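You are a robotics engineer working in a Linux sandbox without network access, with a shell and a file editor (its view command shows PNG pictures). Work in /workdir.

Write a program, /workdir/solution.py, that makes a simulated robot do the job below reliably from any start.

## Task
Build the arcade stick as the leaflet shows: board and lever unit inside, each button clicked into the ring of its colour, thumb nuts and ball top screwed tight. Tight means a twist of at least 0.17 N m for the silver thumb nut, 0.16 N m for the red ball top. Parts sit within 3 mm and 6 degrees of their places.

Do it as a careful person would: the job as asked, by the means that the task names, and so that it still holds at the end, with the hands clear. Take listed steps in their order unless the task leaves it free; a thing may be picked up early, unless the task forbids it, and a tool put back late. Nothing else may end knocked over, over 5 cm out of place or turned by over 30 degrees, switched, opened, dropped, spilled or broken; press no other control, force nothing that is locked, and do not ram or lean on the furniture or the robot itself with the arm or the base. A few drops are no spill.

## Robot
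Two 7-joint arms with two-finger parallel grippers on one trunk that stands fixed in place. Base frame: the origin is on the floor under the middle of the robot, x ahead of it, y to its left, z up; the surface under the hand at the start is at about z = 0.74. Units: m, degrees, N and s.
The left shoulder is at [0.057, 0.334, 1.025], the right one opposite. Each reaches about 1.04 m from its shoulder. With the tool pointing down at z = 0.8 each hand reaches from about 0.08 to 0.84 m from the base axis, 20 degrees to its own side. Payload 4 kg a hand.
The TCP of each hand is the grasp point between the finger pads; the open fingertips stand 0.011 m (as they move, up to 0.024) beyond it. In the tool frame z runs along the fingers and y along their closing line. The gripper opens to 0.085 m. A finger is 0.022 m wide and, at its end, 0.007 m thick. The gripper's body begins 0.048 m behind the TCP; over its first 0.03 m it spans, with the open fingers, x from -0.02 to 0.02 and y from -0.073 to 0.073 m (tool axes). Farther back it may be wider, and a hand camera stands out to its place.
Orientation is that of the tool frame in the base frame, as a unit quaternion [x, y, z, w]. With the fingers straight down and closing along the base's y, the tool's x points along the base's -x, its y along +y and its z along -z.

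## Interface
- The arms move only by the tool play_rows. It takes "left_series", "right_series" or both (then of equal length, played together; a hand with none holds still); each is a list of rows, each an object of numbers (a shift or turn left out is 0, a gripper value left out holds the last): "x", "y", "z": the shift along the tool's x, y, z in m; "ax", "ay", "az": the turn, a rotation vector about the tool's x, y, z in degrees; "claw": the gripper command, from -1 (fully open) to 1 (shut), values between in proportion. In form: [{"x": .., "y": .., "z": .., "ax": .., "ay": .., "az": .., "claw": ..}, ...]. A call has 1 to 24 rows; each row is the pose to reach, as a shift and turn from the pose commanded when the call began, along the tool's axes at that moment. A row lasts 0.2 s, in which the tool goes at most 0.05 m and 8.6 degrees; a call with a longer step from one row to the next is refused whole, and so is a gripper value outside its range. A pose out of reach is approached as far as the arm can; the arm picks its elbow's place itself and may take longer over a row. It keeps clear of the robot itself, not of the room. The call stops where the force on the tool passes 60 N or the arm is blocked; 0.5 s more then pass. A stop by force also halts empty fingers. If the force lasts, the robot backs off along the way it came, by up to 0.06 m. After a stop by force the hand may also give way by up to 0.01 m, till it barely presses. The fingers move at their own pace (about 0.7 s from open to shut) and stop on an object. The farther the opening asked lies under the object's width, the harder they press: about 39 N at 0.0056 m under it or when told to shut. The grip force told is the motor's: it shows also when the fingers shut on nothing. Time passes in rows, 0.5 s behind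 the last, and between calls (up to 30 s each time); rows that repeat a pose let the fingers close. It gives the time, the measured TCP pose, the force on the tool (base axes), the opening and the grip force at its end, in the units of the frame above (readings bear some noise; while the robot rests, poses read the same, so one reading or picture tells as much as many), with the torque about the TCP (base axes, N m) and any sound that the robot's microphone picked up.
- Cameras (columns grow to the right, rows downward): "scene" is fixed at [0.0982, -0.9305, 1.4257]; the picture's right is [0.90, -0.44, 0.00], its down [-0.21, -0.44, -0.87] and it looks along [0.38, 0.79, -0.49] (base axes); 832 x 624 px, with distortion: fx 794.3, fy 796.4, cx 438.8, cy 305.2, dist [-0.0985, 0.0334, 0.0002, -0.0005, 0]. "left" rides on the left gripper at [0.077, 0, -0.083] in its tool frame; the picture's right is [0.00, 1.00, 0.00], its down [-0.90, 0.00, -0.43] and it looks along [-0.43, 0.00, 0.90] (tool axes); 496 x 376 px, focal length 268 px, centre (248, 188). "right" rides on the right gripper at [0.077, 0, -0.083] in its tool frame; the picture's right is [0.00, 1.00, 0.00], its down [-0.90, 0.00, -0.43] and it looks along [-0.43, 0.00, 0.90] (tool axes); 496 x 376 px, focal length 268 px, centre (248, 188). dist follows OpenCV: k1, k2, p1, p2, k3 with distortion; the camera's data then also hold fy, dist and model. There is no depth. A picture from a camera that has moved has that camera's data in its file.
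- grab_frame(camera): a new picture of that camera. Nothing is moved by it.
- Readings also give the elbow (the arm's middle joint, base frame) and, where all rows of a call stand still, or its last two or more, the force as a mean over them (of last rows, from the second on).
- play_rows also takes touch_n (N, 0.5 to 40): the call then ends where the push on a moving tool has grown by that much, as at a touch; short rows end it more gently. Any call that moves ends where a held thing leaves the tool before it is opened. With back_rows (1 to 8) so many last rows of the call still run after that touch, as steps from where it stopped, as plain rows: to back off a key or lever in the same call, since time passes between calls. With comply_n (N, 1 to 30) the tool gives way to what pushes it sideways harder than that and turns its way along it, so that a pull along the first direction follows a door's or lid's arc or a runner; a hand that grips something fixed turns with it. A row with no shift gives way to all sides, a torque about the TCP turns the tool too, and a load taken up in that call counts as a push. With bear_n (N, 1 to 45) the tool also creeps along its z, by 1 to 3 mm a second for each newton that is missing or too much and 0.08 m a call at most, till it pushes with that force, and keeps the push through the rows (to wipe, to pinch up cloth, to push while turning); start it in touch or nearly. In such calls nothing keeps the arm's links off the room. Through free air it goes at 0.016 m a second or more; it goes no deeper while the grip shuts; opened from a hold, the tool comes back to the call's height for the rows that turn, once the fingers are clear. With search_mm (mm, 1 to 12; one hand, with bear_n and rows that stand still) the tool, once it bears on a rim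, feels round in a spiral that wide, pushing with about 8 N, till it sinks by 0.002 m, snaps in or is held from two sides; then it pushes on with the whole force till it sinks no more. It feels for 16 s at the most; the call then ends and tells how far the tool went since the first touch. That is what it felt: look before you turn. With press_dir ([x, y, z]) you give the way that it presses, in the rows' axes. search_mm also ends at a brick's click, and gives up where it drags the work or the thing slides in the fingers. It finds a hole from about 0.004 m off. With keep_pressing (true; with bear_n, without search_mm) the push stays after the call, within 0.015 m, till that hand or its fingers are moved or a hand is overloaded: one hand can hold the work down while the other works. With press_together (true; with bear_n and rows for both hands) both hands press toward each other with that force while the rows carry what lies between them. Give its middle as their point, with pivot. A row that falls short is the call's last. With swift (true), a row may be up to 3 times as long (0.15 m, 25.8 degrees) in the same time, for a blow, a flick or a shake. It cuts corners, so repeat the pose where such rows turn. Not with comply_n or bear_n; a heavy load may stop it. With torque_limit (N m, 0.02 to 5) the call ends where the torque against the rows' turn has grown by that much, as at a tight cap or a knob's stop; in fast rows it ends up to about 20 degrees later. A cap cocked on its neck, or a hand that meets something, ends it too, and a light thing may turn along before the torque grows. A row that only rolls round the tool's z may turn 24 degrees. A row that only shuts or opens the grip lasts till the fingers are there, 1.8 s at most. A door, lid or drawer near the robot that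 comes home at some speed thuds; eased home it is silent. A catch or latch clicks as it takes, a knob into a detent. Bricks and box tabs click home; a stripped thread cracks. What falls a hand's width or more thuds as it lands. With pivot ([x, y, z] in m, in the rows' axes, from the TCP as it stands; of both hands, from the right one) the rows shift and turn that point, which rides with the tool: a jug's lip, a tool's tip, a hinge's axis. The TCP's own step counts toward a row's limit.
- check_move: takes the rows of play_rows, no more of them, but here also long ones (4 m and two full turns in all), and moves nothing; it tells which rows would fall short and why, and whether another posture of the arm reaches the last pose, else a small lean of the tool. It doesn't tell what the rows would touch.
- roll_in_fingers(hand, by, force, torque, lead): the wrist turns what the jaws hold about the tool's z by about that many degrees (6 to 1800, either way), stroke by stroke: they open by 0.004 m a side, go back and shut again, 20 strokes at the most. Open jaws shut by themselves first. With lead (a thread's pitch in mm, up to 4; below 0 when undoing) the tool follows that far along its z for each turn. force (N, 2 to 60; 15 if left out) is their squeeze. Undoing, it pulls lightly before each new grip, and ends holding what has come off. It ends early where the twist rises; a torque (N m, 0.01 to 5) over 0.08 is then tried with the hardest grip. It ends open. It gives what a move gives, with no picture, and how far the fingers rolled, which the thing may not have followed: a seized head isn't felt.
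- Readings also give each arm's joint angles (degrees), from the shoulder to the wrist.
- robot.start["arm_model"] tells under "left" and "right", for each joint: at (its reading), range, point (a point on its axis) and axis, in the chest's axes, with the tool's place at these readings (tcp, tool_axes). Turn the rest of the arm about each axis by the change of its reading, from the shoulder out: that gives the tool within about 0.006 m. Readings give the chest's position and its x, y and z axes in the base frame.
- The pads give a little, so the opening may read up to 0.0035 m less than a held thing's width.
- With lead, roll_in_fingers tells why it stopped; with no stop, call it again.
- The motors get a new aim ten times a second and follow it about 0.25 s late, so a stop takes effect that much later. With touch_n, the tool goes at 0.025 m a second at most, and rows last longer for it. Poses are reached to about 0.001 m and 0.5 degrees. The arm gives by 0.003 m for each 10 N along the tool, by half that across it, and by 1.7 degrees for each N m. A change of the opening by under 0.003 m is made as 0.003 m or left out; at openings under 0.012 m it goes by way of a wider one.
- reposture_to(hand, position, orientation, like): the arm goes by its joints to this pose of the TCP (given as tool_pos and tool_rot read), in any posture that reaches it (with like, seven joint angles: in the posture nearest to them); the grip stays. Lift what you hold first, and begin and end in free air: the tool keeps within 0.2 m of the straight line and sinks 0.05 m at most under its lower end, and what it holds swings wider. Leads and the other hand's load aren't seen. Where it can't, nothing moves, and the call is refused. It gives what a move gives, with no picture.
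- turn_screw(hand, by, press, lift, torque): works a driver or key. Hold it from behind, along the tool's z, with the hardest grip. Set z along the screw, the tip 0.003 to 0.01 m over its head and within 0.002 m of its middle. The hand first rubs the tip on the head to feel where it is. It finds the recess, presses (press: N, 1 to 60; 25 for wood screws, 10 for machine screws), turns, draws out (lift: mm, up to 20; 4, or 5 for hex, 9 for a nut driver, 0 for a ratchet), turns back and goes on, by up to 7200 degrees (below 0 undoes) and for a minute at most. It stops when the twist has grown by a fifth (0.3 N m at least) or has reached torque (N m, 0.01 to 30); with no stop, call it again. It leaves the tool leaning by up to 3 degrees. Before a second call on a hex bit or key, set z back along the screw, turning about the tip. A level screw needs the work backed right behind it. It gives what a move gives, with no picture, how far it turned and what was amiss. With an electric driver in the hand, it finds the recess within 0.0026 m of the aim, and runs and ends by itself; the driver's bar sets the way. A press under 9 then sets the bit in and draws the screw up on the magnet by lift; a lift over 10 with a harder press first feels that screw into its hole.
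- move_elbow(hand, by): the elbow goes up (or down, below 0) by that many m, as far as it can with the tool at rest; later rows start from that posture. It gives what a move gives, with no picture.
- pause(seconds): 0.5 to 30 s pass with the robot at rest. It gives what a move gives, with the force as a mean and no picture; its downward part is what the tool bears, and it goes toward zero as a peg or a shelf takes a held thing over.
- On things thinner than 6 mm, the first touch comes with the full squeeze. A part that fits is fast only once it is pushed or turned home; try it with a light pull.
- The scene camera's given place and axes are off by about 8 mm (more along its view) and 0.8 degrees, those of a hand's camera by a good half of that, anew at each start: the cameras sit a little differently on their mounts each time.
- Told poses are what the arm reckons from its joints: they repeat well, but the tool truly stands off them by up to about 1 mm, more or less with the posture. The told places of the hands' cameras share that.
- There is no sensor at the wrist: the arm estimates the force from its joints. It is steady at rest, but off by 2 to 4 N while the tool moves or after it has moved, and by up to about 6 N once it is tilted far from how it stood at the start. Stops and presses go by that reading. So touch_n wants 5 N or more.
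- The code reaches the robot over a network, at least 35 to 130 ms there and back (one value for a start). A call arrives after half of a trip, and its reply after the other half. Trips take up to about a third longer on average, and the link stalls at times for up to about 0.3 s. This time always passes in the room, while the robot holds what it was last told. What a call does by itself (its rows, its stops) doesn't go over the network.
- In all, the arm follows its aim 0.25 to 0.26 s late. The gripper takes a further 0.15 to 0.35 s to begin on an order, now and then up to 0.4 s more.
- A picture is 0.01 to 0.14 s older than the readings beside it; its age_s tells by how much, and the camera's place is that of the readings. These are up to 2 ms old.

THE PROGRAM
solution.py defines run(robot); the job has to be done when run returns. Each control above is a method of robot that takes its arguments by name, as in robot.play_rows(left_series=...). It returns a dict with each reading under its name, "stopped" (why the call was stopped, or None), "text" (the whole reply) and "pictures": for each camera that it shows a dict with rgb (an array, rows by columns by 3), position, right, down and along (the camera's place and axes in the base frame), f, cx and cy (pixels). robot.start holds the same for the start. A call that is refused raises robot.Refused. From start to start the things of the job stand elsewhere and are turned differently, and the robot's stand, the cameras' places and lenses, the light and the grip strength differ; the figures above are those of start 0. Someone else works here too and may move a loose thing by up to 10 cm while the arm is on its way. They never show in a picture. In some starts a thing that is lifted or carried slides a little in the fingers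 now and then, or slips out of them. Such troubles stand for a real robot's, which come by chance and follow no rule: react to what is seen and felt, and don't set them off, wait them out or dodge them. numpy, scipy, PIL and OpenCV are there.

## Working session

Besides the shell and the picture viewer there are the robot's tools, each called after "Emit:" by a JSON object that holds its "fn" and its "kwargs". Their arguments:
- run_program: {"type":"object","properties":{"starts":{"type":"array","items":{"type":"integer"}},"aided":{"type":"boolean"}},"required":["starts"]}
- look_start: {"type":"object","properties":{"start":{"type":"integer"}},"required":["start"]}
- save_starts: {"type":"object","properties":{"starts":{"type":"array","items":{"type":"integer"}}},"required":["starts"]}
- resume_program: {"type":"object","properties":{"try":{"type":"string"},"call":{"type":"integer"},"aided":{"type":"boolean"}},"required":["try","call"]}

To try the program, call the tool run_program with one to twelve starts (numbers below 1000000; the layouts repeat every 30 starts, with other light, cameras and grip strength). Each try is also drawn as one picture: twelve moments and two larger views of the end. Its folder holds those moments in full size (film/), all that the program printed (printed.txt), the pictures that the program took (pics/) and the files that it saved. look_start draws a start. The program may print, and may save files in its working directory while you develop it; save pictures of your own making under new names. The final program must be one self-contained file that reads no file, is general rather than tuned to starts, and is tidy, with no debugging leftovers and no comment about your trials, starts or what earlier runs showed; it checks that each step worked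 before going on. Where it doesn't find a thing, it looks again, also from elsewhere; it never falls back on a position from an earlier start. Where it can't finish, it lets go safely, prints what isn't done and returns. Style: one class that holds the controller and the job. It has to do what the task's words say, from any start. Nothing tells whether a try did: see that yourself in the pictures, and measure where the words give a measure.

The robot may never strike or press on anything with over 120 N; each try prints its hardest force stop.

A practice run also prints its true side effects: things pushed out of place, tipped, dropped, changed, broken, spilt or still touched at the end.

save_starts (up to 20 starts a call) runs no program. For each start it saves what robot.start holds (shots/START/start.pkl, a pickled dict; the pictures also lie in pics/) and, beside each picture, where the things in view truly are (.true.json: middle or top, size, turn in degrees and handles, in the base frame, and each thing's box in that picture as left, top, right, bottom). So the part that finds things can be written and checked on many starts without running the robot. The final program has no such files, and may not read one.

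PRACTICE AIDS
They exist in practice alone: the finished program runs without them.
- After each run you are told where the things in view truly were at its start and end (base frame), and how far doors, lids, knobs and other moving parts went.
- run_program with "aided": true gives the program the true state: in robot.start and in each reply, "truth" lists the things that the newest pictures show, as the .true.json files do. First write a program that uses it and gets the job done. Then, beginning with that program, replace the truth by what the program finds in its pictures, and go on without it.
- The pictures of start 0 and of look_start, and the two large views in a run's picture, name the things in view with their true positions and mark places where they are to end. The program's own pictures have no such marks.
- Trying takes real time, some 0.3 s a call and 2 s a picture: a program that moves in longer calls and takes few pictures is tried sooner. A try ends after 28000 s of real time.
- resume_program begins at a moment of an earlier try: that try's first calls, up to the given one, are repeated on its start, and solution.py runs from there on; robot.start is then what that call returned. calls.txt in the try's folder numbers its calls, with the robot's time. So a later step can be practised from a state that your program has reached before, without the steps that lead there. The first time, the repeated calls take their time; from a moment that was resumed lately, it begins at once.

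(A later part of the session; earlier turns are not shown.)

Emit:
{"fn": "run_program", "kwargs": {"starts": [251,252,253,254,255,256,257,258,259,265,273,292]}}

```text
start 251: the program ran to its end; ended at 1254 s after 691 calls; force stops 0; side effects: none; picture: runs/045_start251/film.png
truly, at the start (base frame, m): arcade stick case middle [0.614, 0.283, 0.774], turned -86.0 degrees; encoder board middle [0.443, 0.481, 0.745], turned 35.0 degrees; lever unit middle [0.397, 0.751, 0.78], turned 19.0 degrees; top panel middle [0.611, 0.667, 0.764], turned -82.0 degrees; shaft cover middle [0.504, -0.167, 0.754], turned 150.0 degrees; dust washer middle [0.653, 0.09, 0.754], turned -97.0 degrees; silver thumb nut middle [0.41, 0.249, 0.746], turned -120.0 degrees; silver thumb nut middle [0.564, 0.469, 0.746], turned -141.0 degrees; silver thumb nut middle [0.573, 0.095, 0.746], turned 164.0 degrees; silver thumb nut middle [0.693, 0.019, 0.746], turned -3.0 degrees; red arcade button middle [0.42, 0.018, 0.755], turned 137.0 degrees; yellow arcade button middle [0.664, -0.151, 0.755], turned -24.0 degrees; green arcade button middle [0.477, -0.088, 0.755], turned 58.0 degrees; blue arcade button middle [0.507, 0.085, 0.755], turned -48.0 degrees; red arcade button middle [0.616, -0.027, 0.755], turned -70.0 degrees; yellow arcade button middle [0.485, -0.227, 0.755], turned 127.0 degrees
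truly, at the end (base frame, m): arcade stick case middle [0.615, 0.282, 0.774], turned -86.0 degrees; top panel middle [0.616, 0.282, 0.794], turned -86.0 degrees; shaft cover middle [0.601, 0.359, 0.806], turned -178.0 degrees; dust washer middle [0.601, 0.359, 0.798], turned -23.0 degrees; silver thumb nut middle [0.684, 0.411, 0.803], turned -131.0 degrees; silver thumb nut middle [0.702, 0.165, 0.803], turned 171.0 degrees; silver thumb nut middle [0.546, 0.154, 0.803], turned 110.0 degrees; silver thumb nut middle [0.528, 0.399, 0.803], turned -143.0 degrees; red arcade button middle [0.621, 0.29, 0.792], turned 172.0 degrees; yellow arcade button middle [0.599, 0.25, 0.792], turned 39.0 degrees; green arcade button middle [0.641, 0.214, 0.792], turned 38.0 degrees; blue arcade button middle [0.639, 0.175, 0.792], turned 139.0 degrees; red arcade button middle [0.582, 0.288, 0.792], turned -100.0 degrees; yellow arcade button middle [0.638, 0.253, 0.792], turned 173.0 degrees; green arcade button middle [0.602, 0.211, 0.792], turned 46.0 degrees; blue arcade button middle [0.601, 0.172, 0.792], turned 64.0 degrees
[371 761s] Trying again: the white button is not where it was.
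[688 1248s] The arcade stick is built.

start 252: the program ran to its end; ended at 1156 s after 664 calls; force stops 0; side effects: none; picture: runs/045_start252/film.png
truly, at the start (base frame, m): arcade stick case middle [0.544, 0.22, 0.774], turned -86.0 degrees; encoder board middle [0.431, 0.428, 0.745], turned -97.0 degrees; lever unit middle [0.369, 0.636, 0.78], turned -169.0 degrees; top panel middle [0.55, 0.538, 0.764], turned -95.0 degrees; shaft cover middle [0.705, -0.128, 0.754], turned -140.0 degrees; dust washer middle [0.633, -0.009, 0.754], turned -72.0 degrees; silver thumb nut middle [0.334, 0.556, 0.746], turned -70.0 degrees; silver thumb nut middle [0.386, 0.119, 0.746], turned -79.0 degrees; silver thumb nut middle [0.359, -0.104, 0.746], turned 99.0 degrees; silver thumb nut middle [0.34, 0.216, 0.746], turned 144.0 degrees; red arcade button middle [0.499, -0.039, 0.755], turned -168.0 degrees; yellow arcade button middle [0.454, -0.287, 0.755], turned -98.0 degrees; green arcade button middle [0.39, -0.22, 0.755], turned -25.0 degrees; blue arcade button middle [0.639, -0.309, 0.755], turned -154.0 degrees; red arcade button middle [0.73, -0.227, 0.755], turned 138.0 degrees; yellow arcade button middle [0.491, -0.225, 0.755], turned -156.0 degrees
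truly, at the end (base frame, m): arcade stick case middle [0.543, 0.22, 0.774], turned -86.0 degrees; top panel middle [0.543, 0.221, 0.794], turned -86.0 degrees; shaft cover middle [0.531, 0.298, 0.806], turned -113.0 degrees; dust washer middle [0.531, 0.298, 0.798], turned -48.0 degrees; silver thumb nut middle [0.629, 0.102, 0.803], turned -89.0 degrees; silver thumb nut middle [0.473, 0.093, 0.803], turned -121.0 degrees; silver thumb nut middle [0.458, 0.338, 0.803], turned 37.0 degrees; silver thumb nut middle [0.614, 0.348, 0.803], turned 128.0 degrees; red arcade button middle [0.548, 0.229, 0.792], turned -136.0 degrees; yellow arcade button middle [0.526, 0.189, 0.792], turned 19.0 degrees; green arcade button middle [0.528, 0.15, 0.792], turned 10.0 degrees; blue arcade button middle [0.526, 0.111, 0.792], turned 58.0 degrees; red arcade button middle [0.509, 0.227, 0.792], turned 131.0 degrees; yellow arcade button middle [0.564, 0.191, 0.792], turned -45.0 degrees; green arcade button middle [0.567, 0.152, 0.792], turned -115.0 degrees; blue arcade button middle [0.565, 0.113, 0.792], turned 53.0 degrees
[660 1148s] The arcade stick is built.

start 253: the program ran to its end; ended at 1175 s after 641 calls; force stops 0; side effects: none; picture: runs/045_start253/film.png
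truly, at the start (base frame, m): arcade stick case middle [0.65, 0.181, 0.774], turned -86.0 degrees; encoder board middle [0.629, 0.688, 0.745], turned -24.0 degrees; lever unit middle [0.511, 0.484, 0.78], turned 0.0 degrees; top panel middle [0.671, 0.513, 0.764], turned -94.0 degrees; shaft cover middle [0.547, -0.256, 0.754], turned -128.0 degrees; dust washer middle [0.737, -0.039, 0.754], turned -82.0 degrees; silver thumb nut middle [0.497, 0.262, 0.746], turned 3.0 degrees; silver thumb nut middle [0.435, -0.054, 0.746], turned -117.0 degrees; silver thumb nut middle [0.463, 0.149, 0.746], turned 20.0 degrees; silver thumb nut middle [0.487, 0.074, 0.746], turned 74.0 degrees; red arcade button middle [0.698, -0.097, 0.755], turned 60.0 degrees; yellow arcade button middle [0.688, -0.203, 0.755], turned -119.0 degrees; green arcade button middle [0.545, -0.149, 0.755], turned 101.0 degrees; blue arcade button middle [0.6, -0.294, 0.755], turned -163.0 degrees; red arcade button middle [0.434, 0.348, 0.755], turned 143.0 degrees; yellow arcade button middle [0.468, -0.3, 0.755], turned -7.0 degrees
truly, at the end (base frame, m): arcade stick case middle [0.615, 0.194, 0.774], turned -86.0 degrees; top panel middle [0.614, 0.194, 0.794], turned -86.0 degrees; shaft cover middle [0.601, 0.271, 0.806], turned -99.0 degrees; dust washer middle [0.601, 0.271, 0.798], turned -57.0 degrees; silver thumb nut middle [0.684, 0.322, 0.803], turned -75.0 degrees; silver thumb nut middle [0.528, 0.311, 0.803], turned 135.0 degrees; silver thumb nut middle [0.701, 0.076, 0.803], turned 39.0 degrees; silver thumb nut middle [0.545, 0.066, 0.803], turned 32.0 degrees; red arcade button middle [0.58, 0.2, 0.792], turned 86.0 degrees; yellow arcade button middle [0.597, 0.162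, 0.792], turned -32.0 degrees; green arcade button middle [0.6, 0.123, 0.792], turned 40.0 degrees; blue arcade button middle [0.599, 0.084, 0.792], turned -76.0 degrees; red arcade button middle [0.619, 0.203, 0.792], turned 127.0 degrees; yellow arcade button middle [0.636, 0.165, 0.792], turned 7.0 degrees; green arcade button middle [0.639, 0.126, 0.792], turned -2.0 degrees; blue arcade button middle [0.637, 0.087, 0.792], turned 119.0 degrees
[637 1166s] The arcade stick is built.

start 254: the program ran to its end; ended at 1230 s after 706 calls; force stops 0; side effects: none; picture: runs/045_start254/film.png
truly, at the start (base frame, m): arcade stick case middle [0.629, 0.122, 0.774], turned -93.0 degrees; encoder board middle [0.611, 0.322, 0.745], turned -162.0 degrees; lever unit middle [0.488, 0.565, 0.78], turned -9.0 degrees; top panel middle [0.663, 0.465, 0.764], turned -88.0 degrees; shaft cover middle [0.522, -0.342, 0.754], turned -5.0 degrees; dust washer middle [0.726, -0.08, 0.754], turned -100.0 degrees; silver thumb nut middle [0.461, 0.319, 0.746], turned -61.0 degrees; silver thumb nut middle [0.439, -0.019, 0.746], turned 14.0 degrees; silver thumb nut middle [0.496, 0.384, 0.746], turned -160.0 degrees; silver thumb nut middle [0.48, 0.16, 0.746], turned 165.0 degrees; red arcade button middle [0.428, -0.134, 0.755], turned -100.0 degrees; yellow arcade button middle [0.519, -0.156, 0.755], turned -78.0 degrees; green arcade button middle [0.495, -0.296, 0.755], turned 18.0 degrees; blue arcade button middle [0.614, -0.342, 0.755], turned 45.0 degrees; red arcade button middle [0.454, 0.046, 0.755], turned -25.0 degrees; yellow arcade button middle [0.629, -0.205, 0.755], turned 36.0 degrees
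truly, at the end (base frame, m): arcade stick case middle [0.597, 0.138, 0.774], turned -93.0 degrees; top panel middle [0.597, 0.139, 0.794], turned -93.0 degrees; shaft cover middle [0.594, 0.216, 0.806], turned 27.0 degrees; dust washer middle [0.594, 0.216, 0.798], turned -80.0 degrees; silver thumb nut middle [0.682, 0.257, 0.803], turned -101.0 degrees; silver thumb nut middle [0.526, 0.265, 0.803], turned -100.0 degrees; silver thumb nut middle [0.513, 0.019, 0.803], turned 115.0 degrees; silver thumb nut middle [0.669, 0.011, 0.803], turned -43.0 degrees; red arcade button middle [0.564, 0.148, 0.792], turned -74.0 degrees; yellow arcade button middle [0.615, 0.107, 0.792], turned -22.0 degrees; green arcade button middle [0.613, 0.068, 0.792], turned 106.0 degrees; blue arcade button middle [0.568, 0.031, 0.792], turned 29.0 degrees; red arcade button middle [0.603, 0.146, 0.792], turned -6.0 degrees; yellow arcade button middle [0.576, 0.109, 0.792], turned 117.0 degrees; green arcade button middle [0.574, 0.07, 0.792], turned 138.0 degrees; blue arcade button middle [0.607, 0.029, 0.792], turned 141.0 degrees
[702 1221s] The arcade stick is built.

start 255: the program ran to its end; ended at 1176 s after 648 calls; force stops 0; side effects: none; picture: runs/045_start255/film.png
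truly, at the start (base frame, m): arcade stick case middle [0.584, 0.264, 0.774], turned 92.0 degrees; encoder board middle [0.379, 0.525, 0.745], turned 7.0 degrees; lever unit middle [0.365, 0.65, 0.78], turned 31.0 degrees; top panel middle [0.537, 0.581, 0.764], turned -84.0 degrees; shaft cover middle [0.475, -0.017, 0.754], turned -18.0 degrees; dust washer middle [0.53, 0.017, 0.754], turned -92.0 degrees; silver thumb nut middle [0.377, 0.447, 0.746], turned 101.0 degrees; silver thumb nut middle [0.434, 0.338, 0.746], turned 79.0 degrees; silver thumb nut middle [0.394, 0.089, 0.746], turned -164.0 degrees; silver thumb nut middle [0.367, 0.23, 0.746], turned -155.0 degrees; red arcade button middle [0.733, 0.003, 0.755], turned -173.0 degrees; yellow arcade button middle [0.444, 0.111, 0.755], turned -25.0 degrees; green arcade button middle [0.599, -0.007, 0.755], turned -54.0 degrees; blue arcade button middle [0.445, -0.134, 0.755], turned 44.0 degrees; red arcade button middle [0.386, 0.297, 0.755], turned -151.0 degrees; yellow arcade button middle [0.408, 0.171, 0.755], turned 157.0 degrees
truly, at the end (base frame, m): arcade stick case middle [0.585, 0.264, 0.774], turned 92.0 degrees; top panel middle [0.585, 0.265, 0.794], turned 92.0 degrees; shaft cover middle [0.596, 0.187, 0.806], turned 29.0 degrees; dust washer middle [0.597, 0.187, 0.798], turned -69.0 degrees; silver thumb nut middle [0.502, 0.384, 0.803], turned -77.0 degrees; silver thumb nut middle [0.658, 0.391, 0.803], turned -38.0 degrees; silver thumb nut middle [0.668, 0.145, 0.803], turned -144.0 degrees; silver thumb nut middle [0.512, 0.138, 0.803], turned 135.0 degrees; red arcade button middle [0.619, 0.258, 0.792], turned -149.0 degrees; yellow arcade button middle [0.603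, 0.297, 0.792], turned -30.0 degrees; green arcade button middle [0.562, 0.334, 0.792], turned -36.0 degrees; blue arcade button middle [0.604, 0.375, 0.792], turned 90.0 degrees; red arcade button middle [0.58, 0.257, 0.792], turned -148.0 degrees; yellow arcade button middle [0.564, 0.295, 0.792], turned 176.0 degrees; green arcade button middle [0.601, 0.336, 0.792], turned 17.0 degrees; blue arcade button middle [0.565, 0.373, 0.792], turned -137.0 degrees
[521 943s] Trying again: the blue button is not where it was.
[644 1168s] The arcade stick is built.

start 256: the program ran to its end; ended at 1122 s after 623 calls; force stops 0; side effects: none; picture: runs/045_start256/film.png
truly, at the start (base frame, m): arcade stick case middle [0.62, 0.207, 0.774], turned -88.0 degrees; encoder board middle [0.398, 0.437, 0.745], turned 75.0 degrees; lever unit middle [0.37, 0.603, 0.78], turned -3.0 degrees; top panel middle [0.607, 0.513, 0.764], turned -85.0 degrees; shaft cover middle [0.686, -0.115, 0.754], turned -148.0 degrees; dust washer middle [0.711, 0.007, 0.754], turned -89.0 degrees; silver thumb nut middle [0.457, 0.304, 0.746], turned -151.0 degrees; silver thumb nut middle [0.506, -0.058, 0.746], turned -60.0 degrees; silver thumb nut middle [0.373, 0.256, 0.746], turned -103.0 degrees; silver thumb nut middle [0.468, 0.457, 0.746], turned -179.0 degrees; red arcade button middle [0.438, 0.112, 0.755], turned 27.0 degrees; yellow arcade button middle [0.445, 0.016, 0.755], turned 1.0 degrees; green arcade button middle [0.651, -0.198, 0.755], turned -166.0 degrees; blue arcade button middle [0.598, -0.26, 0.755], turned 9.0 degrees; red arcade button middle [0.408, 0.188, 0.755], turned -42.0 degrees; yellow arcade button middle [0.633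, -0.117, 0.755], turned -71.0 degrees
truly, at the end (base frame, m): arcade stick case middle [0.62, 0.207, 0.774], turned -88.0 degrees; top panel middle [0.62, 0.207, 0.794], turned -88.0 degrees; shaft cover middle [0.61, 0.285, 0.806], turned -105.0 degrees; dust washer middle [0.61, 0.284, 0.798], turned -79.0 degrees; silver thumb nut middle [0.702, 0.087, 0.803], turned 144.0 degrees; silver thumb nut middle [0.538, 0.327, 0.803], turned -152.0 degrees; silver thumb nut middle [0.694, 0.332, 0.803], turned -143.0 degrees; silver thumb nut middle [0.546, 0.082, 0.803], turned 98.0 degrees; red arcade button middle [0.587, 0.214, 0.792], turned -34.0 degrees; yellow arcade button middle [0.641, 0.177, 0.792], turned 24.0 degrees; green arcade button middle [0.604, 0.137, 0.792], turned -114.0 degrees; blue arcade button middle [0.601, 0.098, 0.792], turned 57.0 degrees; red arcade button middle [0.626, 0.216, 0.792], turned -29.0 degrees; yellow arcade button middle [0.602, 0.176, 0.792], turned 13.0 degrees; green arcade button middle [0.643, 0.138, 0.792], turned 87.0 degrees; blue arcade button middle [0.64, 0.099, 0.792], turned 126.0 degrees
[619 1113s] The arcade stick is built.

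start 257: the program ran to its end; ended at 1213 s after 689 calls; force stops 0; side effects: none; picture: runs/045_start257/film.png
truly, at the start (base frame, m): arcade stick case middle [0.583, 0.151, 0.774], turned -87.0 degrees; encoder board middle [0.452, 0.333, 0.745], turned 11.0 degrees; lever unit middle [0.395, 0.44, 0.78], turned -166.0 degrees; top panel middle [0.579, 0.457, 0.764], turned -84.0 degrees; shaft cover middle [0.639, -0.154, 0.754], turned 25.0 degrees; dust washer middle [0.653, -0.073, 0.754], turned -95.0 degrees; silver thumb nut middle [0.472, -0.037, 0.746], turned 22.0 degrees; silver thumb nut middle [0.429, 0.187, 0.746], turned 138.0 degrees; silver thumb nut middle [0.447, -0.142, 0.746], turned 36.0 degrees; silver thumb nut middle [0.617, -0.238, 0.746], turned 106.0 degrees; red arcade button middle [0.419, 0.08, 0.755], turned 157.0 degrees; yellow arcade button middle [0.588, -0.178, 0.755], turned -87.0 degrees; green arcade button middle [0.486, -0.321, 0.755], turned -126.0 degrees; blue arcade button middle [0.698, -0.361, 0.755], turned 119.0 degrees; red arcade button middle [0.355, 0.224, 0.755], turned 81.0 degrees; yellow arcade button middle [0.721, -0.204, 0.755], turned -168.0 degrees
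truly, at the end (base frame, m): arcade stick case middle [0.584, 0.151, 0.774], turned -87.0 degrees; top panel middle [0.584, 0.15, 0.794], turned -87.0 degrees; shaft cover middle [0.572, 0.228, 0.806], turned 104.0 degrees; dust washer middle [0.572, 0.228, 0.798], turned -72.0 degrees; silver thumb nut middle [0.669, 0.032, 0.803], turned -98.0 degrees; silver thumb nut middle [0.656, 0.278, 0.803], turned 121.0 degrees; silver thumb nut middle [0.513, 0.024, 0.803], turned 98.0 degrees; silver thumb nut middle [0.5, 0.269, 0.803], turned 138.0 degrees; red arcade button middle [0.551, 0.156, 0.792], turned 162.0 degrees; yellow arcade button middle [0.606, 0.12, 0.792], turned -71.0 degrees; green arcade button middle [0.569, 0.079, 0.792], turned -32.0 degrees; blue arcade button middle [0.567, 0.04, 0.792], turned -30.0 degrees; red arcade button middle [0.59, 0.158, 0.792], turned 80.0 degrees; yellow arcade button middle [0.567, 0.118, 0.792], turned -47.0 degrees; green arcade button middle [0.608, 0.081, 0.792], turned -144.0 degrees; blue arcade button middle [0.606, 0.042, 0.792], turned 55.0 degrees
[685 1204s] The arcade stick is built.

start 258: the program ran to its end; ended at 1190 s after 685 calls; force stops 0; side effects: none; picture: runs/045_start258/film.png
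truly, at the start (base frame, m): arcade stick case middle [0.569, 0.323, 0.774], turned -88.0 degrees; encoder board middle [0.411, 0.652, 0.745], turned 175.0 degrees; lever unit middle [0.383, 0.746, 0.78], turned -157.0 degrees; top panel middle [0.588, 0.63, 0.764], turned -88.0 degrees; shaft cover middle [0.431, -0.135, 0.754], turned 48.0 degrees; dust washer middle [0.713, 0.123, 0.754], turned -64.0 degrees; silver thumb nut middle [0.385, 0.406, 0.746], turned 63.0 degrees; silver thumb nut middle [0.411, 0.488, 0.746], turned 129.0 degrees; silver thumb nut middle [0.571, 0.107, 0.746], turned -148.0 degrees; silver thumb nut middle [0.459, 0.057, 0.746], turned 31.0 degrees; red arcade button middle [0.423, 0.211, 0.755], turned -12.0 degrees; yellow arcade button middle [0.694, -0.013, 0.755], turned 99.0 degrees; green arcade button middle [0.637, -0.021, 0.755], turned 100.0 degrees; blue arcade button middle [0.518, -0.103, 0.755], turned -161.0 degrees; red arcade button middle [0.436, 0.149, 0.755], turned -102.0 degrees; yellow arcade button middle [0.679, -0.09, 0.755], turned -87.0 degrees
truly, at the end (base frame, m): arcade stick case middle [0.57, 0.323, 0.774], turned -88.0 degrees; top panel middle [0.57, 0.322, 0.794], turned -88.0 degrees; shaft cover middle [0.56, 0.4, 0.806], turned 70.0 degrees; dust washer middle [0.56, 0.4, 0.798], turned -41.0 degrees; silver thumb nut middle [0.644, 0.448, 0.803], turned 30.0 degrees; silver thumb nut middle [0.651, 0.202, 0.803], turned 56.0 degrees; silver thumb nut middle [0.488, 0.443, 0.803], turned -160.0 degrees; silver thumb nut middle [0.495, 0.198, 0.803], turned 5.0 degrees; red arcade button middle [0.576, 0.33, 0.792], turned 11.0 degrees; yellow arcade button middle [0.591, 0.292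, 0.792], turned 160.0 degrees; green arcade button middle [0.553, 0.252, 0.792], turned 121.0 degrees; blue arcade button middle [0.55, 0.213, 0.792], turned -127.0 degrees; red arcade button middle [0.537, 0.329, 0.792], turned -127.0 degrees; yellow arcade button middle [0.552, 0.291, 0.792], turned -26.0 degrees; green arcade button middle [0.592, 0.253, 0.792], turned -152.0 degrees; blue arcade button middle [0.589, 0.214, 0.792], turned -77.0 degrees
[28 60s] Trying again: the board is not where it was.
[681 1181s] The arcade stick is built.

start 259: the program ran to its end; ended at 1397 s after 766 calls; force stops 0; side effects: none; picture: runs/045_start259/film.png
truly, at the start (base frame, m): arcade stick case middle [0.59, 0.113, 0.774], turned -88.0 degrees; encoder board middle [0.436, 0.323, 0.745], turned 167.0 degrees; lever unit middle [0.439, 0.451, 0.78], turned 117.0 degrees; top panel middle [0.622, 0.473, 0.764], turned -88.0 degrees; shaft cover middle [0.733, 0.11, 0.754], turned -122.0 degrees; dust washer middle [0.644, -0.083, 0.754], turned -83.0 degrees; silver thumb nut middle [0.393, 0.116, 0.746], turned -39.0 degrees; silver thumb nut middle [0.446, 0.103, 0.746], turned -95.0 degrees; silver thumb nut middle [0.451, 0.248, 0.746], turned 32.0 degrees; silver thumb nut middle [0.445, 0.189, 0.746], turned -54.0 degrees; red arcade button middle [0.75, -0.239, 0.755], turned 82.0 degrees; yellow arcade button middle [0.481, -0.346, 0.755], turned -84.0 degrees; green arcade button middle [0.617, -0.273, 0.755], turned -102.0 degrees; blue arcade button middle [0.565, -0.138, 0.755], turned 8.0 degrees; red arcade button middle [0.575, -0.08, 0.755], turned 171.0 degrees; yellow arcade button middle [0.483, -0.131, 0.755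], turned -4.0 degrees
truly, at the end (base frame, m): arcade stick case middle [0.581, 0.117, 0.774], turned -88.0 degrees; top panel middle [0.58, 0.118, 0.794], turned -88.0 degrees; shaft cover middle [0.57, 0.195, 0.806], turned -119.0 degrees; dust washer middle [0.57, 0.195, 0.798], turned -61.0 degrees; silver thumb nut middle [0.664, -0.003, 0.803], turned -22.0 degrees; silver thumb nut middle [0.498, 0.237, 0.803], turned -154.0 degrees; silver thumb nut middle [0.654, 0.243, 0.803], turned -36.0 degrees; silver thumb nut middle [0.508, -0.009, 0.803], turned -97.0 degrees; red arcade button middle [0.547, 0.125, 0.792], turned 101.0 degrees; yellow arcade button middle [0.562, 0.086, 0.792], turned 46.0 degrees; green arcade button middle [0.564, 0.047, 0.792], turned -34.0 degrees; blue arcade button middle [0.6, 0.01, 0.792], turned 52.0 degrees; red arcade button middle [0.586, 0.126, 0.792], turned -166.0 degrees; yellow arcade button middle [0.601, 0.088, 0.792], turned -4.0 degrees; green arcade button middle [0.603, 0.049, 0.792], turned 145.0 degrees; blue arcade button middle [0.561, 0.008, 0.792], turned -101.0 degrees
[139 209s] Trying again: the nut slipped out of the fingers.
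[334 653s] Trying again: the nut slipped out of the fingers.
[367 732s] Trying again: the nut had fallen and was set down anew.
[762 1388s] The arcade stick is built.

start 265: the program ran to its end; ended at 1151 s after 661 calls; force stops 0; side effects: none; picture: runs/045_start265/film.png
truly, at the start (base frame, m): arcade stick case middle [0.587, 0.199, 0.774], turned -85.0 degrees; encoder board middle [0.398, 0.51, 0.745], turned 169.0 degrees; lever unit middle [0.37, 0.642, 0.78], turned -47.0 degrees; top panel middle [0.571, 0.512, 0.764], turned -81.0 degrees; shaft cover middle [0.587, -0.313, 0.754], turned -108.0 degrees; dust washer middle [0.68, -0.01, 0.754], turned -82.0 degrees; silver thumb nut middle [0.441, 0.288, 0.746], turned -175.0 degrees; silver thumb nut middle [0.374, 0.278, 0.746], turned -22.0 degrees; silver thumb nut middle [0.499, -0.043, 0.746], turned 46.0 degrees; silver thumb nut middle [0.503, -0.209, 0.746], turned -98.0 degrees; red arcade button middle [0.407, 0.114, 0.755], turned 4.0 degrees; yellow arcade button middle [0.467, -0.153, 0.755], turned 109.0 degrees; green arcade button middle [0.668, -0.072, 0.755], turned -153.0 degrees; blue arcade button middle [0.535, -0.331, 0.755], turned 99.0 degrees; red arcade button middle [0.395, 0.223, 0.755], turned 37.0 degrees; yellow arcade button middle [0.454, 0.028, 0.755], turned 78.0 degrees
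truly, at the end (base frame, m): arcade stick case middle [0.588, 0.199, 0.774], turned -85.0 degrees; top panel middle [0.589, 0.2, 0.794], turned -85.0 degrees; shaft cover middle [0.574, 0.277, 0.806], turned -69.0 degrees; dust washer middle [0.574, 0.277, 0.798], turned -58.0 degrees; silver thumb nut middle [0.677, 0.084, 0.803], turned -159.0 degrees; silver thumb nut middle [0.655, 0.329, 0.803], turned -41.0 degrees; silver thumb nut middle [0.521, 0.07, 0.803], turned 7.0 degrees; silver thumb nut middle [0.5, 0.315, 0.803], turned 165.0 degrees; red arcade button middle [0.555, 0.205, 0.792], turned 15.0 degrees; yellow arcade button middle [0.573, 0.167, 0.792], turned -99.0 degrees; green arcade button middle [0.576, 0.128, 0.792], turned -78.0 degrees; blue arcade button middle [0.614, 0.093, 0.792], turned -176.0 degrees; red arcade button middle [0.594, 0.208, 0.792], turned 40.0 degrees; yellow arcade button middle [0.612, 0.171, 0.792], turned 142.0 degrees; green arcade button middle [0.615, 0.132, 0.792], turned -20.0 degrees; blue arcade button middle [0.576, 0.089, 0.792], turned 143.0 degrees
[657 1143s] The arcade stick is built.

start 273: the program ran to its end; ended at 107 s after 65 calls; force stops 0; side effects: none; picture: runs/045_start273/film.png
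truly, at the start (base frame, m): arcade stick case middle [0.68, 0.147, 0.774], turned -99.0 degrees; encoder board middle [0.645, 0.35, 0.745], turned 5.0 degrees; lever unit middle [0.615, 0.727, 0.78], turned 26.0 degrees; top panel middle [0.694, 0.474, 0.764], turned -111.0 degrees; shaft cover middle [0.435, -0.091, 0.754], turned 98.0 degrees; dust washer middle [0.714, -0.065, 0.754], turned -106.0 degrees; silver thumb nut middle [0.653, -0.077, 0.746], turned -34.0 degrees; silver thumb nut middle [0.549, 0.259, 0.746], turned -17.0 degrees; silver thumb nut middle [0.426, -0.014, 0.746], turned -105.0 degrees; silver thumb nut middle [0.535, 0.084, 0.746], turned -113.0 degrees; red arcade button middle [0.475, -0.155, 0.755], turned -81.0 degrees; yellow arcade button middle [0.795, -0.182, 0.755], turned -117.0 degrees; green arcade button middle [0.486, 0.16, 0.755], turned -168.0 degrees; blue arcade button middle [0.518, -0.27, 0.755], turned -76.0 degrees; red arcade button middle [0.446, 0.092, 0.755], turned 155.0 degrees; yellow arcade button middle [0.49, -0.054, 0.755], turned 49.0 degrees
truly, at the end (base frame, m): arcade stick case middle [0.68, 0.147, 0.774], turned -99.0 degrees; encoder board middle [0.645, 0.35, 0.745], turned 5.0 degrees; lever unit middle [0.615, 0.727, 0.78], turned 26.0 degrees; top panel middle [0.694, 0.474, 0.764], turned -111.0 degrees; shaft cover middle [0.435, -0.091, 0.754], turned 98.0 degrees; dust washer middle [0.714, -0.065, 0.754], turned -106.0 degrees; silver thumb nut middle [0.653, -0.077, 0.746], turned -34.0 degrees; silver thumb nut middle [0.549, 0.259, 0.746], turned -17.0 degrees; silver thumb nut middle [0.426, -0.014, 0.746], turned -105.0 degrees; silver thumb nut middle [0.535, 0.084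, 0.746], turned -113.0 degrees; red arcade button middle [0.475, -0.155, 0.755], turned -81.0 degrees; yellow arcade button middle [0.795, -0.182, 0.755], turned -117.0 degrees; green arcade button middle [0.486, 0.16, 0.755], turned -168.0 degrees; blue arcade button middle [0.518, -0.27, 0.755], turned -76.0 degrees; red arcade button middle [0.446, 0.092, 0.755], turned 155.0 degrees; yellow arcade button middle [0.49, -0.054, 0.755], turned 49.0 degrees
[63 102s] Stopped: no panel is to be seen. Not done: board, lever, panel, nut, nut, nut, nut, white button, white button, red button, yellow button, green button, blue button, red button, yellow button, green button, blue button, cover, washer, ball.

start 292: the program ran to its end; ended at 1315 s after 739 calls; force stops 0; side effects: none; picture: runs/045_start292/film.png
truly, at the start (base frame, m): arcade stick case middle [0.676, 0.164, 0.774], turned -88.0 degrees; encoder board middle [0.659, 0.379, 0.745], turned 14.0 degrees; lever unit middle [0.533, 0.638, 0.78], turned -154.0 degrees; top panel middle [0.723, 0.501, 0.764], turned -92.0 degrees; shaft cover middle [0.48, 0.08, 0.754], turned -117.0 degrees; dust washer middle [0.717, -0.03, 0.754], turned -96.0 degrees; silver thumb nut middle [0.514, 0.387, 0.746], turned 128.0 degrees; silver thumb nut middle [0.416, 0.044, 0.746], turned 124.0 degrees; silver thumb nut middle [0.499, 0.151, 0.746], turned 133.0 degrees; silver thumb nut middle [0.485, 0.218, 0.746], turned 99.0 degrees; red arcade button middle [0.413, -0.241, 0.755], turned -7.0 degrees; yellow arcade button middle [0.557, -0.268, 0.755], turned 143.0 degrees; green arcade button middle [0.51, -0.041, 0.755], turned 39.0 degrees; blue arcade button middle [0.43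, -0.138, 0.755], turned -148.0 degrees; red arcade button middle [0.563, -0.116, 0.755], turned 122.0 degrees; yellow arcade button middle [0.573, -0.021, 0.755], turned 1.0 degrees
truly, at the end (base frame, m): arcade stick case middle [0.635, 0.18, 0.774], turned -88.0 degrees; top panel middle [0.634, 0.181, 0.794], turned -88.0 degrees; shaft cover middle [0.624, 0.258, 0.806], turned -106.0 degrees; dust washer middle [0.624, 0.258, 0.798], turned -74.0 degrees; silver thumb nut middle [0.553, 0.301, 0.803], turned -12.0 degrees; silver thumb nut middle [0.717, 0.06, 0.803], turned 92.0 degrees; silver thumb nut middle [0.561, 0.055, 0.803], turned 88.0 degrees; silver thumb nut middle [0.709, 0.306, 0.803], turned 3.0 degrees; red arcade button middle [0.64, 0.189, 0.792], turned 36.0 degrees; yellow arcade button middle [0.616, 0.149, 0.792], turned -134.0 degrees; green arcade button middle [0.617, 0.11, 0.792], turned -110.0 degrees; blue arcade button middle [0.654, 0.073, 0.792], turned -121.0 degrees; red arcade button middle [0.601, 0.188, 0.792], turned 96.0 degrees; yellow arcade button middle [0.655, 0.151, 0.792], turned 26.0 degrees; green arcade button middle [0.656, 0.112, 0.792], turned -116.0 degrees; blue arcade button middle [0.615, 0.071, 0.792], turned -57.0 degrees
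[57 101s] Trying again: the board slipped out of the fingers.
[295 548s] Trying again: the nut is not where it was.
[735 1308s] The arcade stick is built.
```

```bash
cd /workdir && W=200 ./lg 045_273 0 70
```

```text
1 5s l get_bearings/calibrate/survey/use/travel 20 [489.5 720.4 969.7] y120 l0 e [-0.5 0.4 -0.3] F [-0.2 0.2 -0.4] Tz 0.02 w85.1 g0 J96
2 8s r get_bearings/calibrate/survey/look_from/travel 16 [620.4 20.1 970.1] y-90 l0 e [0.4 0.1 0.1] F [-0.3 -1.7 0.1] Tz 0.05 w85.1 g0 J49
4 10s r get_bearings/calibrate/survey/look_from/travel 6 [640.4 -130.3 969.8] y-90 l0 e [0.4 -0.3 -0.2] F [-1. -1.8 -0.3] Tz 0.04 w85.1 g0 J57
6 12s r get_bearings/calibrate/survey/look_from/travel 6 [619.4 -280. 970.7] y-90 l0 e [-0.6 0. 0.7] F [0.1 -0.9 -0.4] Tz -0.04 w85.1 g0 J67
7 12s FIT get_bearings/calibrate/mount_from_pads d [0. 0. 0.] at [620.4 20.1 970.1] yaw -90.08 n 60 sup 0.80 mount [-2.37 3.78 -11.23] [0. 0. 0.]
8 16s r get_bearings/calibrate/survey/use/travel 14 [400.5 -640.4 970.2] y-180 l0 e [0.5 -0.4 0.2] F [0.6 -0.2 0.2] Tz -0.08 w85.1 g0 J34
9 17s l get_bearings/calibrate/survey/look_from/travel 3 [489.8 720.1 969.8] y120 l0 e [-0.2 0.1 -0.2] F [-0.9 0. 0.7] Tz -0.17 w85.1 g0 J96
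11 19s l get_bearings/calibrate/survey/look_from/travel 7 [569.7 559.5 969.7] y90 l0 e [-0.3 -0.5 -0.3] F [0.5 -1.1 -0.3] Tz -0.02 w85.1 g0 J104
13 21s l get_bearings/calibrate/survey/look_from/travel 7 [570.2 400.2 969.6] y90 l0 e [0.2 0.2 -0.4] F [1.1 0.5 -2.3] Tz 0.13 w85.1 g0 J87
15 23s l get_bearings/calibrate/survey/look_from/travel 7 [569.9 239.5 969.1] y90 l0 e [-0.1 -0.5 -0.9] F [1.1 2.6 -2.] Tz -0.06 w85.1 g0 J68
17 25s l get_bearings/calibrate/survey/look_from/travel 7 [570.2 80.4 969.4] y90 l0 e [0.2 0.4 -0.6] F [1.4 0.4 -0.2] Tz -0.01 w85.1 g0 J53
18 25s FIT get_bearings/calibrate/mount_from_pads d [0. 0. 0.] at [489.8 720.1 969.8] yaw 120.00 n 60 sup 0.67 mount [1.52 0.56 -3.99] [0. 0. 0.]
19 34s l get_bearings/calibrate_on_panel/look_around/look_from/travel 16 [694.3 478.5 864.8] y93 l0 e [0.3 0.5 -0.2] F [-0.5 1.3 -0.6] Tz -0.07 w85.1 g0 J92
21 37s l get_bearings/calibrate_on_panel/look_around/look_from/travel 15 [694.2 477.7 865.3] y-167 l0 e [0.2 -0.3 0.3] F [0. 0.6 -1.5] Tz -0.12 w85.1 g0 J-1
23 41s l get_bearings/calibrate_on_panel/look_around/look_from/travel 15 [693.8 478.2 865.3] y-67 l0 e [-0.2 0.2 0.3] F [0.9 0.3 -0.6] Tz -0.01 w85.1 g0 J-92
24 41s FIT get_bearings/calibrate_on_panel d [0.4 -4.15 0.] r [0. 0. 0.12] at [694.4 473.85 762.] yaw -110.88 n 5095 sup 0.50 mount [-0.17 0.98 -3.48] [0.57 0.12 0.12]
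25 43s l get_bearings/calibrate_on_panel/survey/look_from/travel/rise/move 4 [694.3 478.7 970.8] y-67 l0 e [0.4 0.6 0.8] F [0.2 1.1 -1.2] Tz -0.15 w85.1 g0 J-94
26 46s l get_bearings/calibrate_on_panel/survey/look_from/travel 11 [489.8 719.7 970.] y-70 l0 e [-0.2 -0.3 0.] F [-0.3 -0.1 -0.4] Tz -0.15 w85.1 g0 J-59
28 48s l get_bearings/calibrate_on_panel/survey/look_from/travel 7 [570.3 559.6 970.4] y-100 l0 e [0.3 -0.4 0.4] F [1.4 0.2 -1.9] Tz -0.1 w85.1 g0 J-50
30 50s l get_bearings/calibrate_on_panel/survey/look_from/travel 7 [570.5 400.4 970.3] y-100 l0 e [0.5 0.4 0.3] F [-0.7 1.6 -0.6] Tz -0.05 w85.1 g0 J-67
32 52s l get_bearings/calibrate_on_panel/survey/look_from/travel 7 [570.6 239.9 970.5] y-100 l0 e [0.6 -0.1 0.5] F [1.9 1.6 -1.2] Tz -0.13 w85.1 g0 J-85
34 54s l get_bearings/calibrate_on_panel/survey/look_from/travel 7 [570.3 80.1 970.1] y-100 l0 e [0.3 0.1 0.1] F [1.8 -0.3 -1.2] Tz -0.01 w85.1 g0 J-102
36 63s l get_bearings/calibrate_on_panel/look_around/look_from/travel 21 [691.3 472.1 969.8] y93 l0 e [-0.7 0.1 -0.2] F [0.2 -0.2 -2.6] Tz 0.02 w85.1 g0 J92
37 65s l get_bearings/calibrate_on_panel/look_around/look_from/travel 5 [692.3 472.1 865.1] y93 l0 e [0.3 0.1 0.1] F [0.8 0.4 -0.9] Tz 0.01 w85.1 g0 J90
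39 68s l get_bearings/calibrate_on_panel/look_around/look_from/travel 15 [692. 472.3 865.] y-167 l0 e [0. 0.3 0.] F [1.5 1.1 -0.6] Tz 0.05 w85.1 g0 J-2
41 72s l get_bearings/calibrate_on_panel/look_around/look_from/travel 15 [692.2 471.5 865.1] y-68 l0 e [0.2 -0.5 0.1] F [1.1 1.5 -0.2] Tz 0.01 w85.1 g0 J-92
42 72s FIT get_bearings/calibrate_on_panel d [2.34 1.55 0.] r [0. 0. 0.03] at [694.34 473.55 762.] yaw -110.97 n 4797 sup 0.52 mount [-0.97 1.18 -3.19] [0.67 0.3 0.28]
43 74s l get_bearings/calibrate_on_panel/survey/look_from/travel/rise/move 4 [691.3 472.8 970.5] y-68 l0 e [-0.8 0.9 0.5] F [0.9 0.4 -1.8] Tz 0.08 w85.1 g0 J-94
44 77s l get_bearings/calibrate_on_panel/survey/look_from/travel 13 [490. 719.9 970.2] y-155 l0 e [-0. -0.1 0.2] F [1.1 0.4 -1.8] Tz 0.08 w85.1 g0 J17
46 79s l get_bearings/calibrate_on_panel/survey/look_from/travel 7 [570.1 560.3 969.8] y175 l0 e [0.1 0.3 -0.2] F [-0.6 1.2 0.4] Tz -0.07 w85.1 g0 J26
48 81s l get_bearings/calibrate_on_panel/survey/look_from/travel 7 [569.7 400. 970.9] y175 l0 e [-0.3 -0. 0.9] F [2.1 0.5 -1.6] Tz 0.01 w85.1 g0 J9
50 83s l get_bearings/calibrate_on_panel/survey/look_from/travel 7 [569.6 240.2 969.7] y175 l0 e [-0.4 0.2 -0.3] F [2.1 1.4 -1.3] Tz 0.16 w85.1 g0 J-10
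52 85s l get_bearings/calibrate_on_panel/survey/look_from/travel 7 [569.6 79.5 969.8] y175 l0 e [-0.4 -0.5 -0.2] F [1.6 1.4 -0.6] Tz -0.07 w85.1 g0 J-26
54 94s l get_bearings/calibrate_on_panel/survey/look_from/travel 19 [491.1 720.4 970.6] y120 l0 e [1.1 0.4 0.6] F [1.7 -0.1 -1.1] Tz -0.05 w85.1 g0 J94
56 96s l get_bearings/calibrate_on_panel/survey/look_from/travel 7 [570.9 560. 969.8] y90 l0 e [0.9 0. -0.2] F [0.9 0.7 0.3] Tz 0.02 w85.1 g0 J103
58 98s l get_bearings/calibrate_on_panel/survey/look_from/travel 7 [570.3 400.2 970.2] y90 l0 e [0.3 0.2 0.2] F [-0.7 -0.9 -0.9] Tz -0.04 w85.1 g0 J86
60 100s l get_bearings/calibrate_on_panel/survey/look_from/travel 7 [570.8 240.3 969.6] y90 l0 e [0.8 0.3 -0.4] F [0.3 -0.3 -1.2] Tz 0.06 w85.1 g0 J67
62 102s l get_bearings/calibrate_on_panel/survey/look_from/travel 7 [570.6 79.8 969.3] y90 l0 e [0.6 -0.2 -0.7] F [1.5 0.3 -0.6] Tz 0.04 w85.1 g0 J52
63 102s PRINT Stopped: no panel is to be seen. Not done: board, lever, panel, nut, nut, nut, nut, white button, white button, red button, yellow button, green button, blue button, red button, yellow b
64 102s l withdraw/fing 1 [570.6 80. 969.5] y90 l0 e [0.4 0.1 -0.3] F [1.5 0.4 -0.5] Tz 0.04 w85.1 g0 J52
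65 107s l withdraw/travel 19 [489.6 720.1 970.] y120 l0 e [-0.4 0.1 0.] F [0.5 1.9 -1.4] Tz -0.16 w85.1 g0 J95
65 107s END real 132
```

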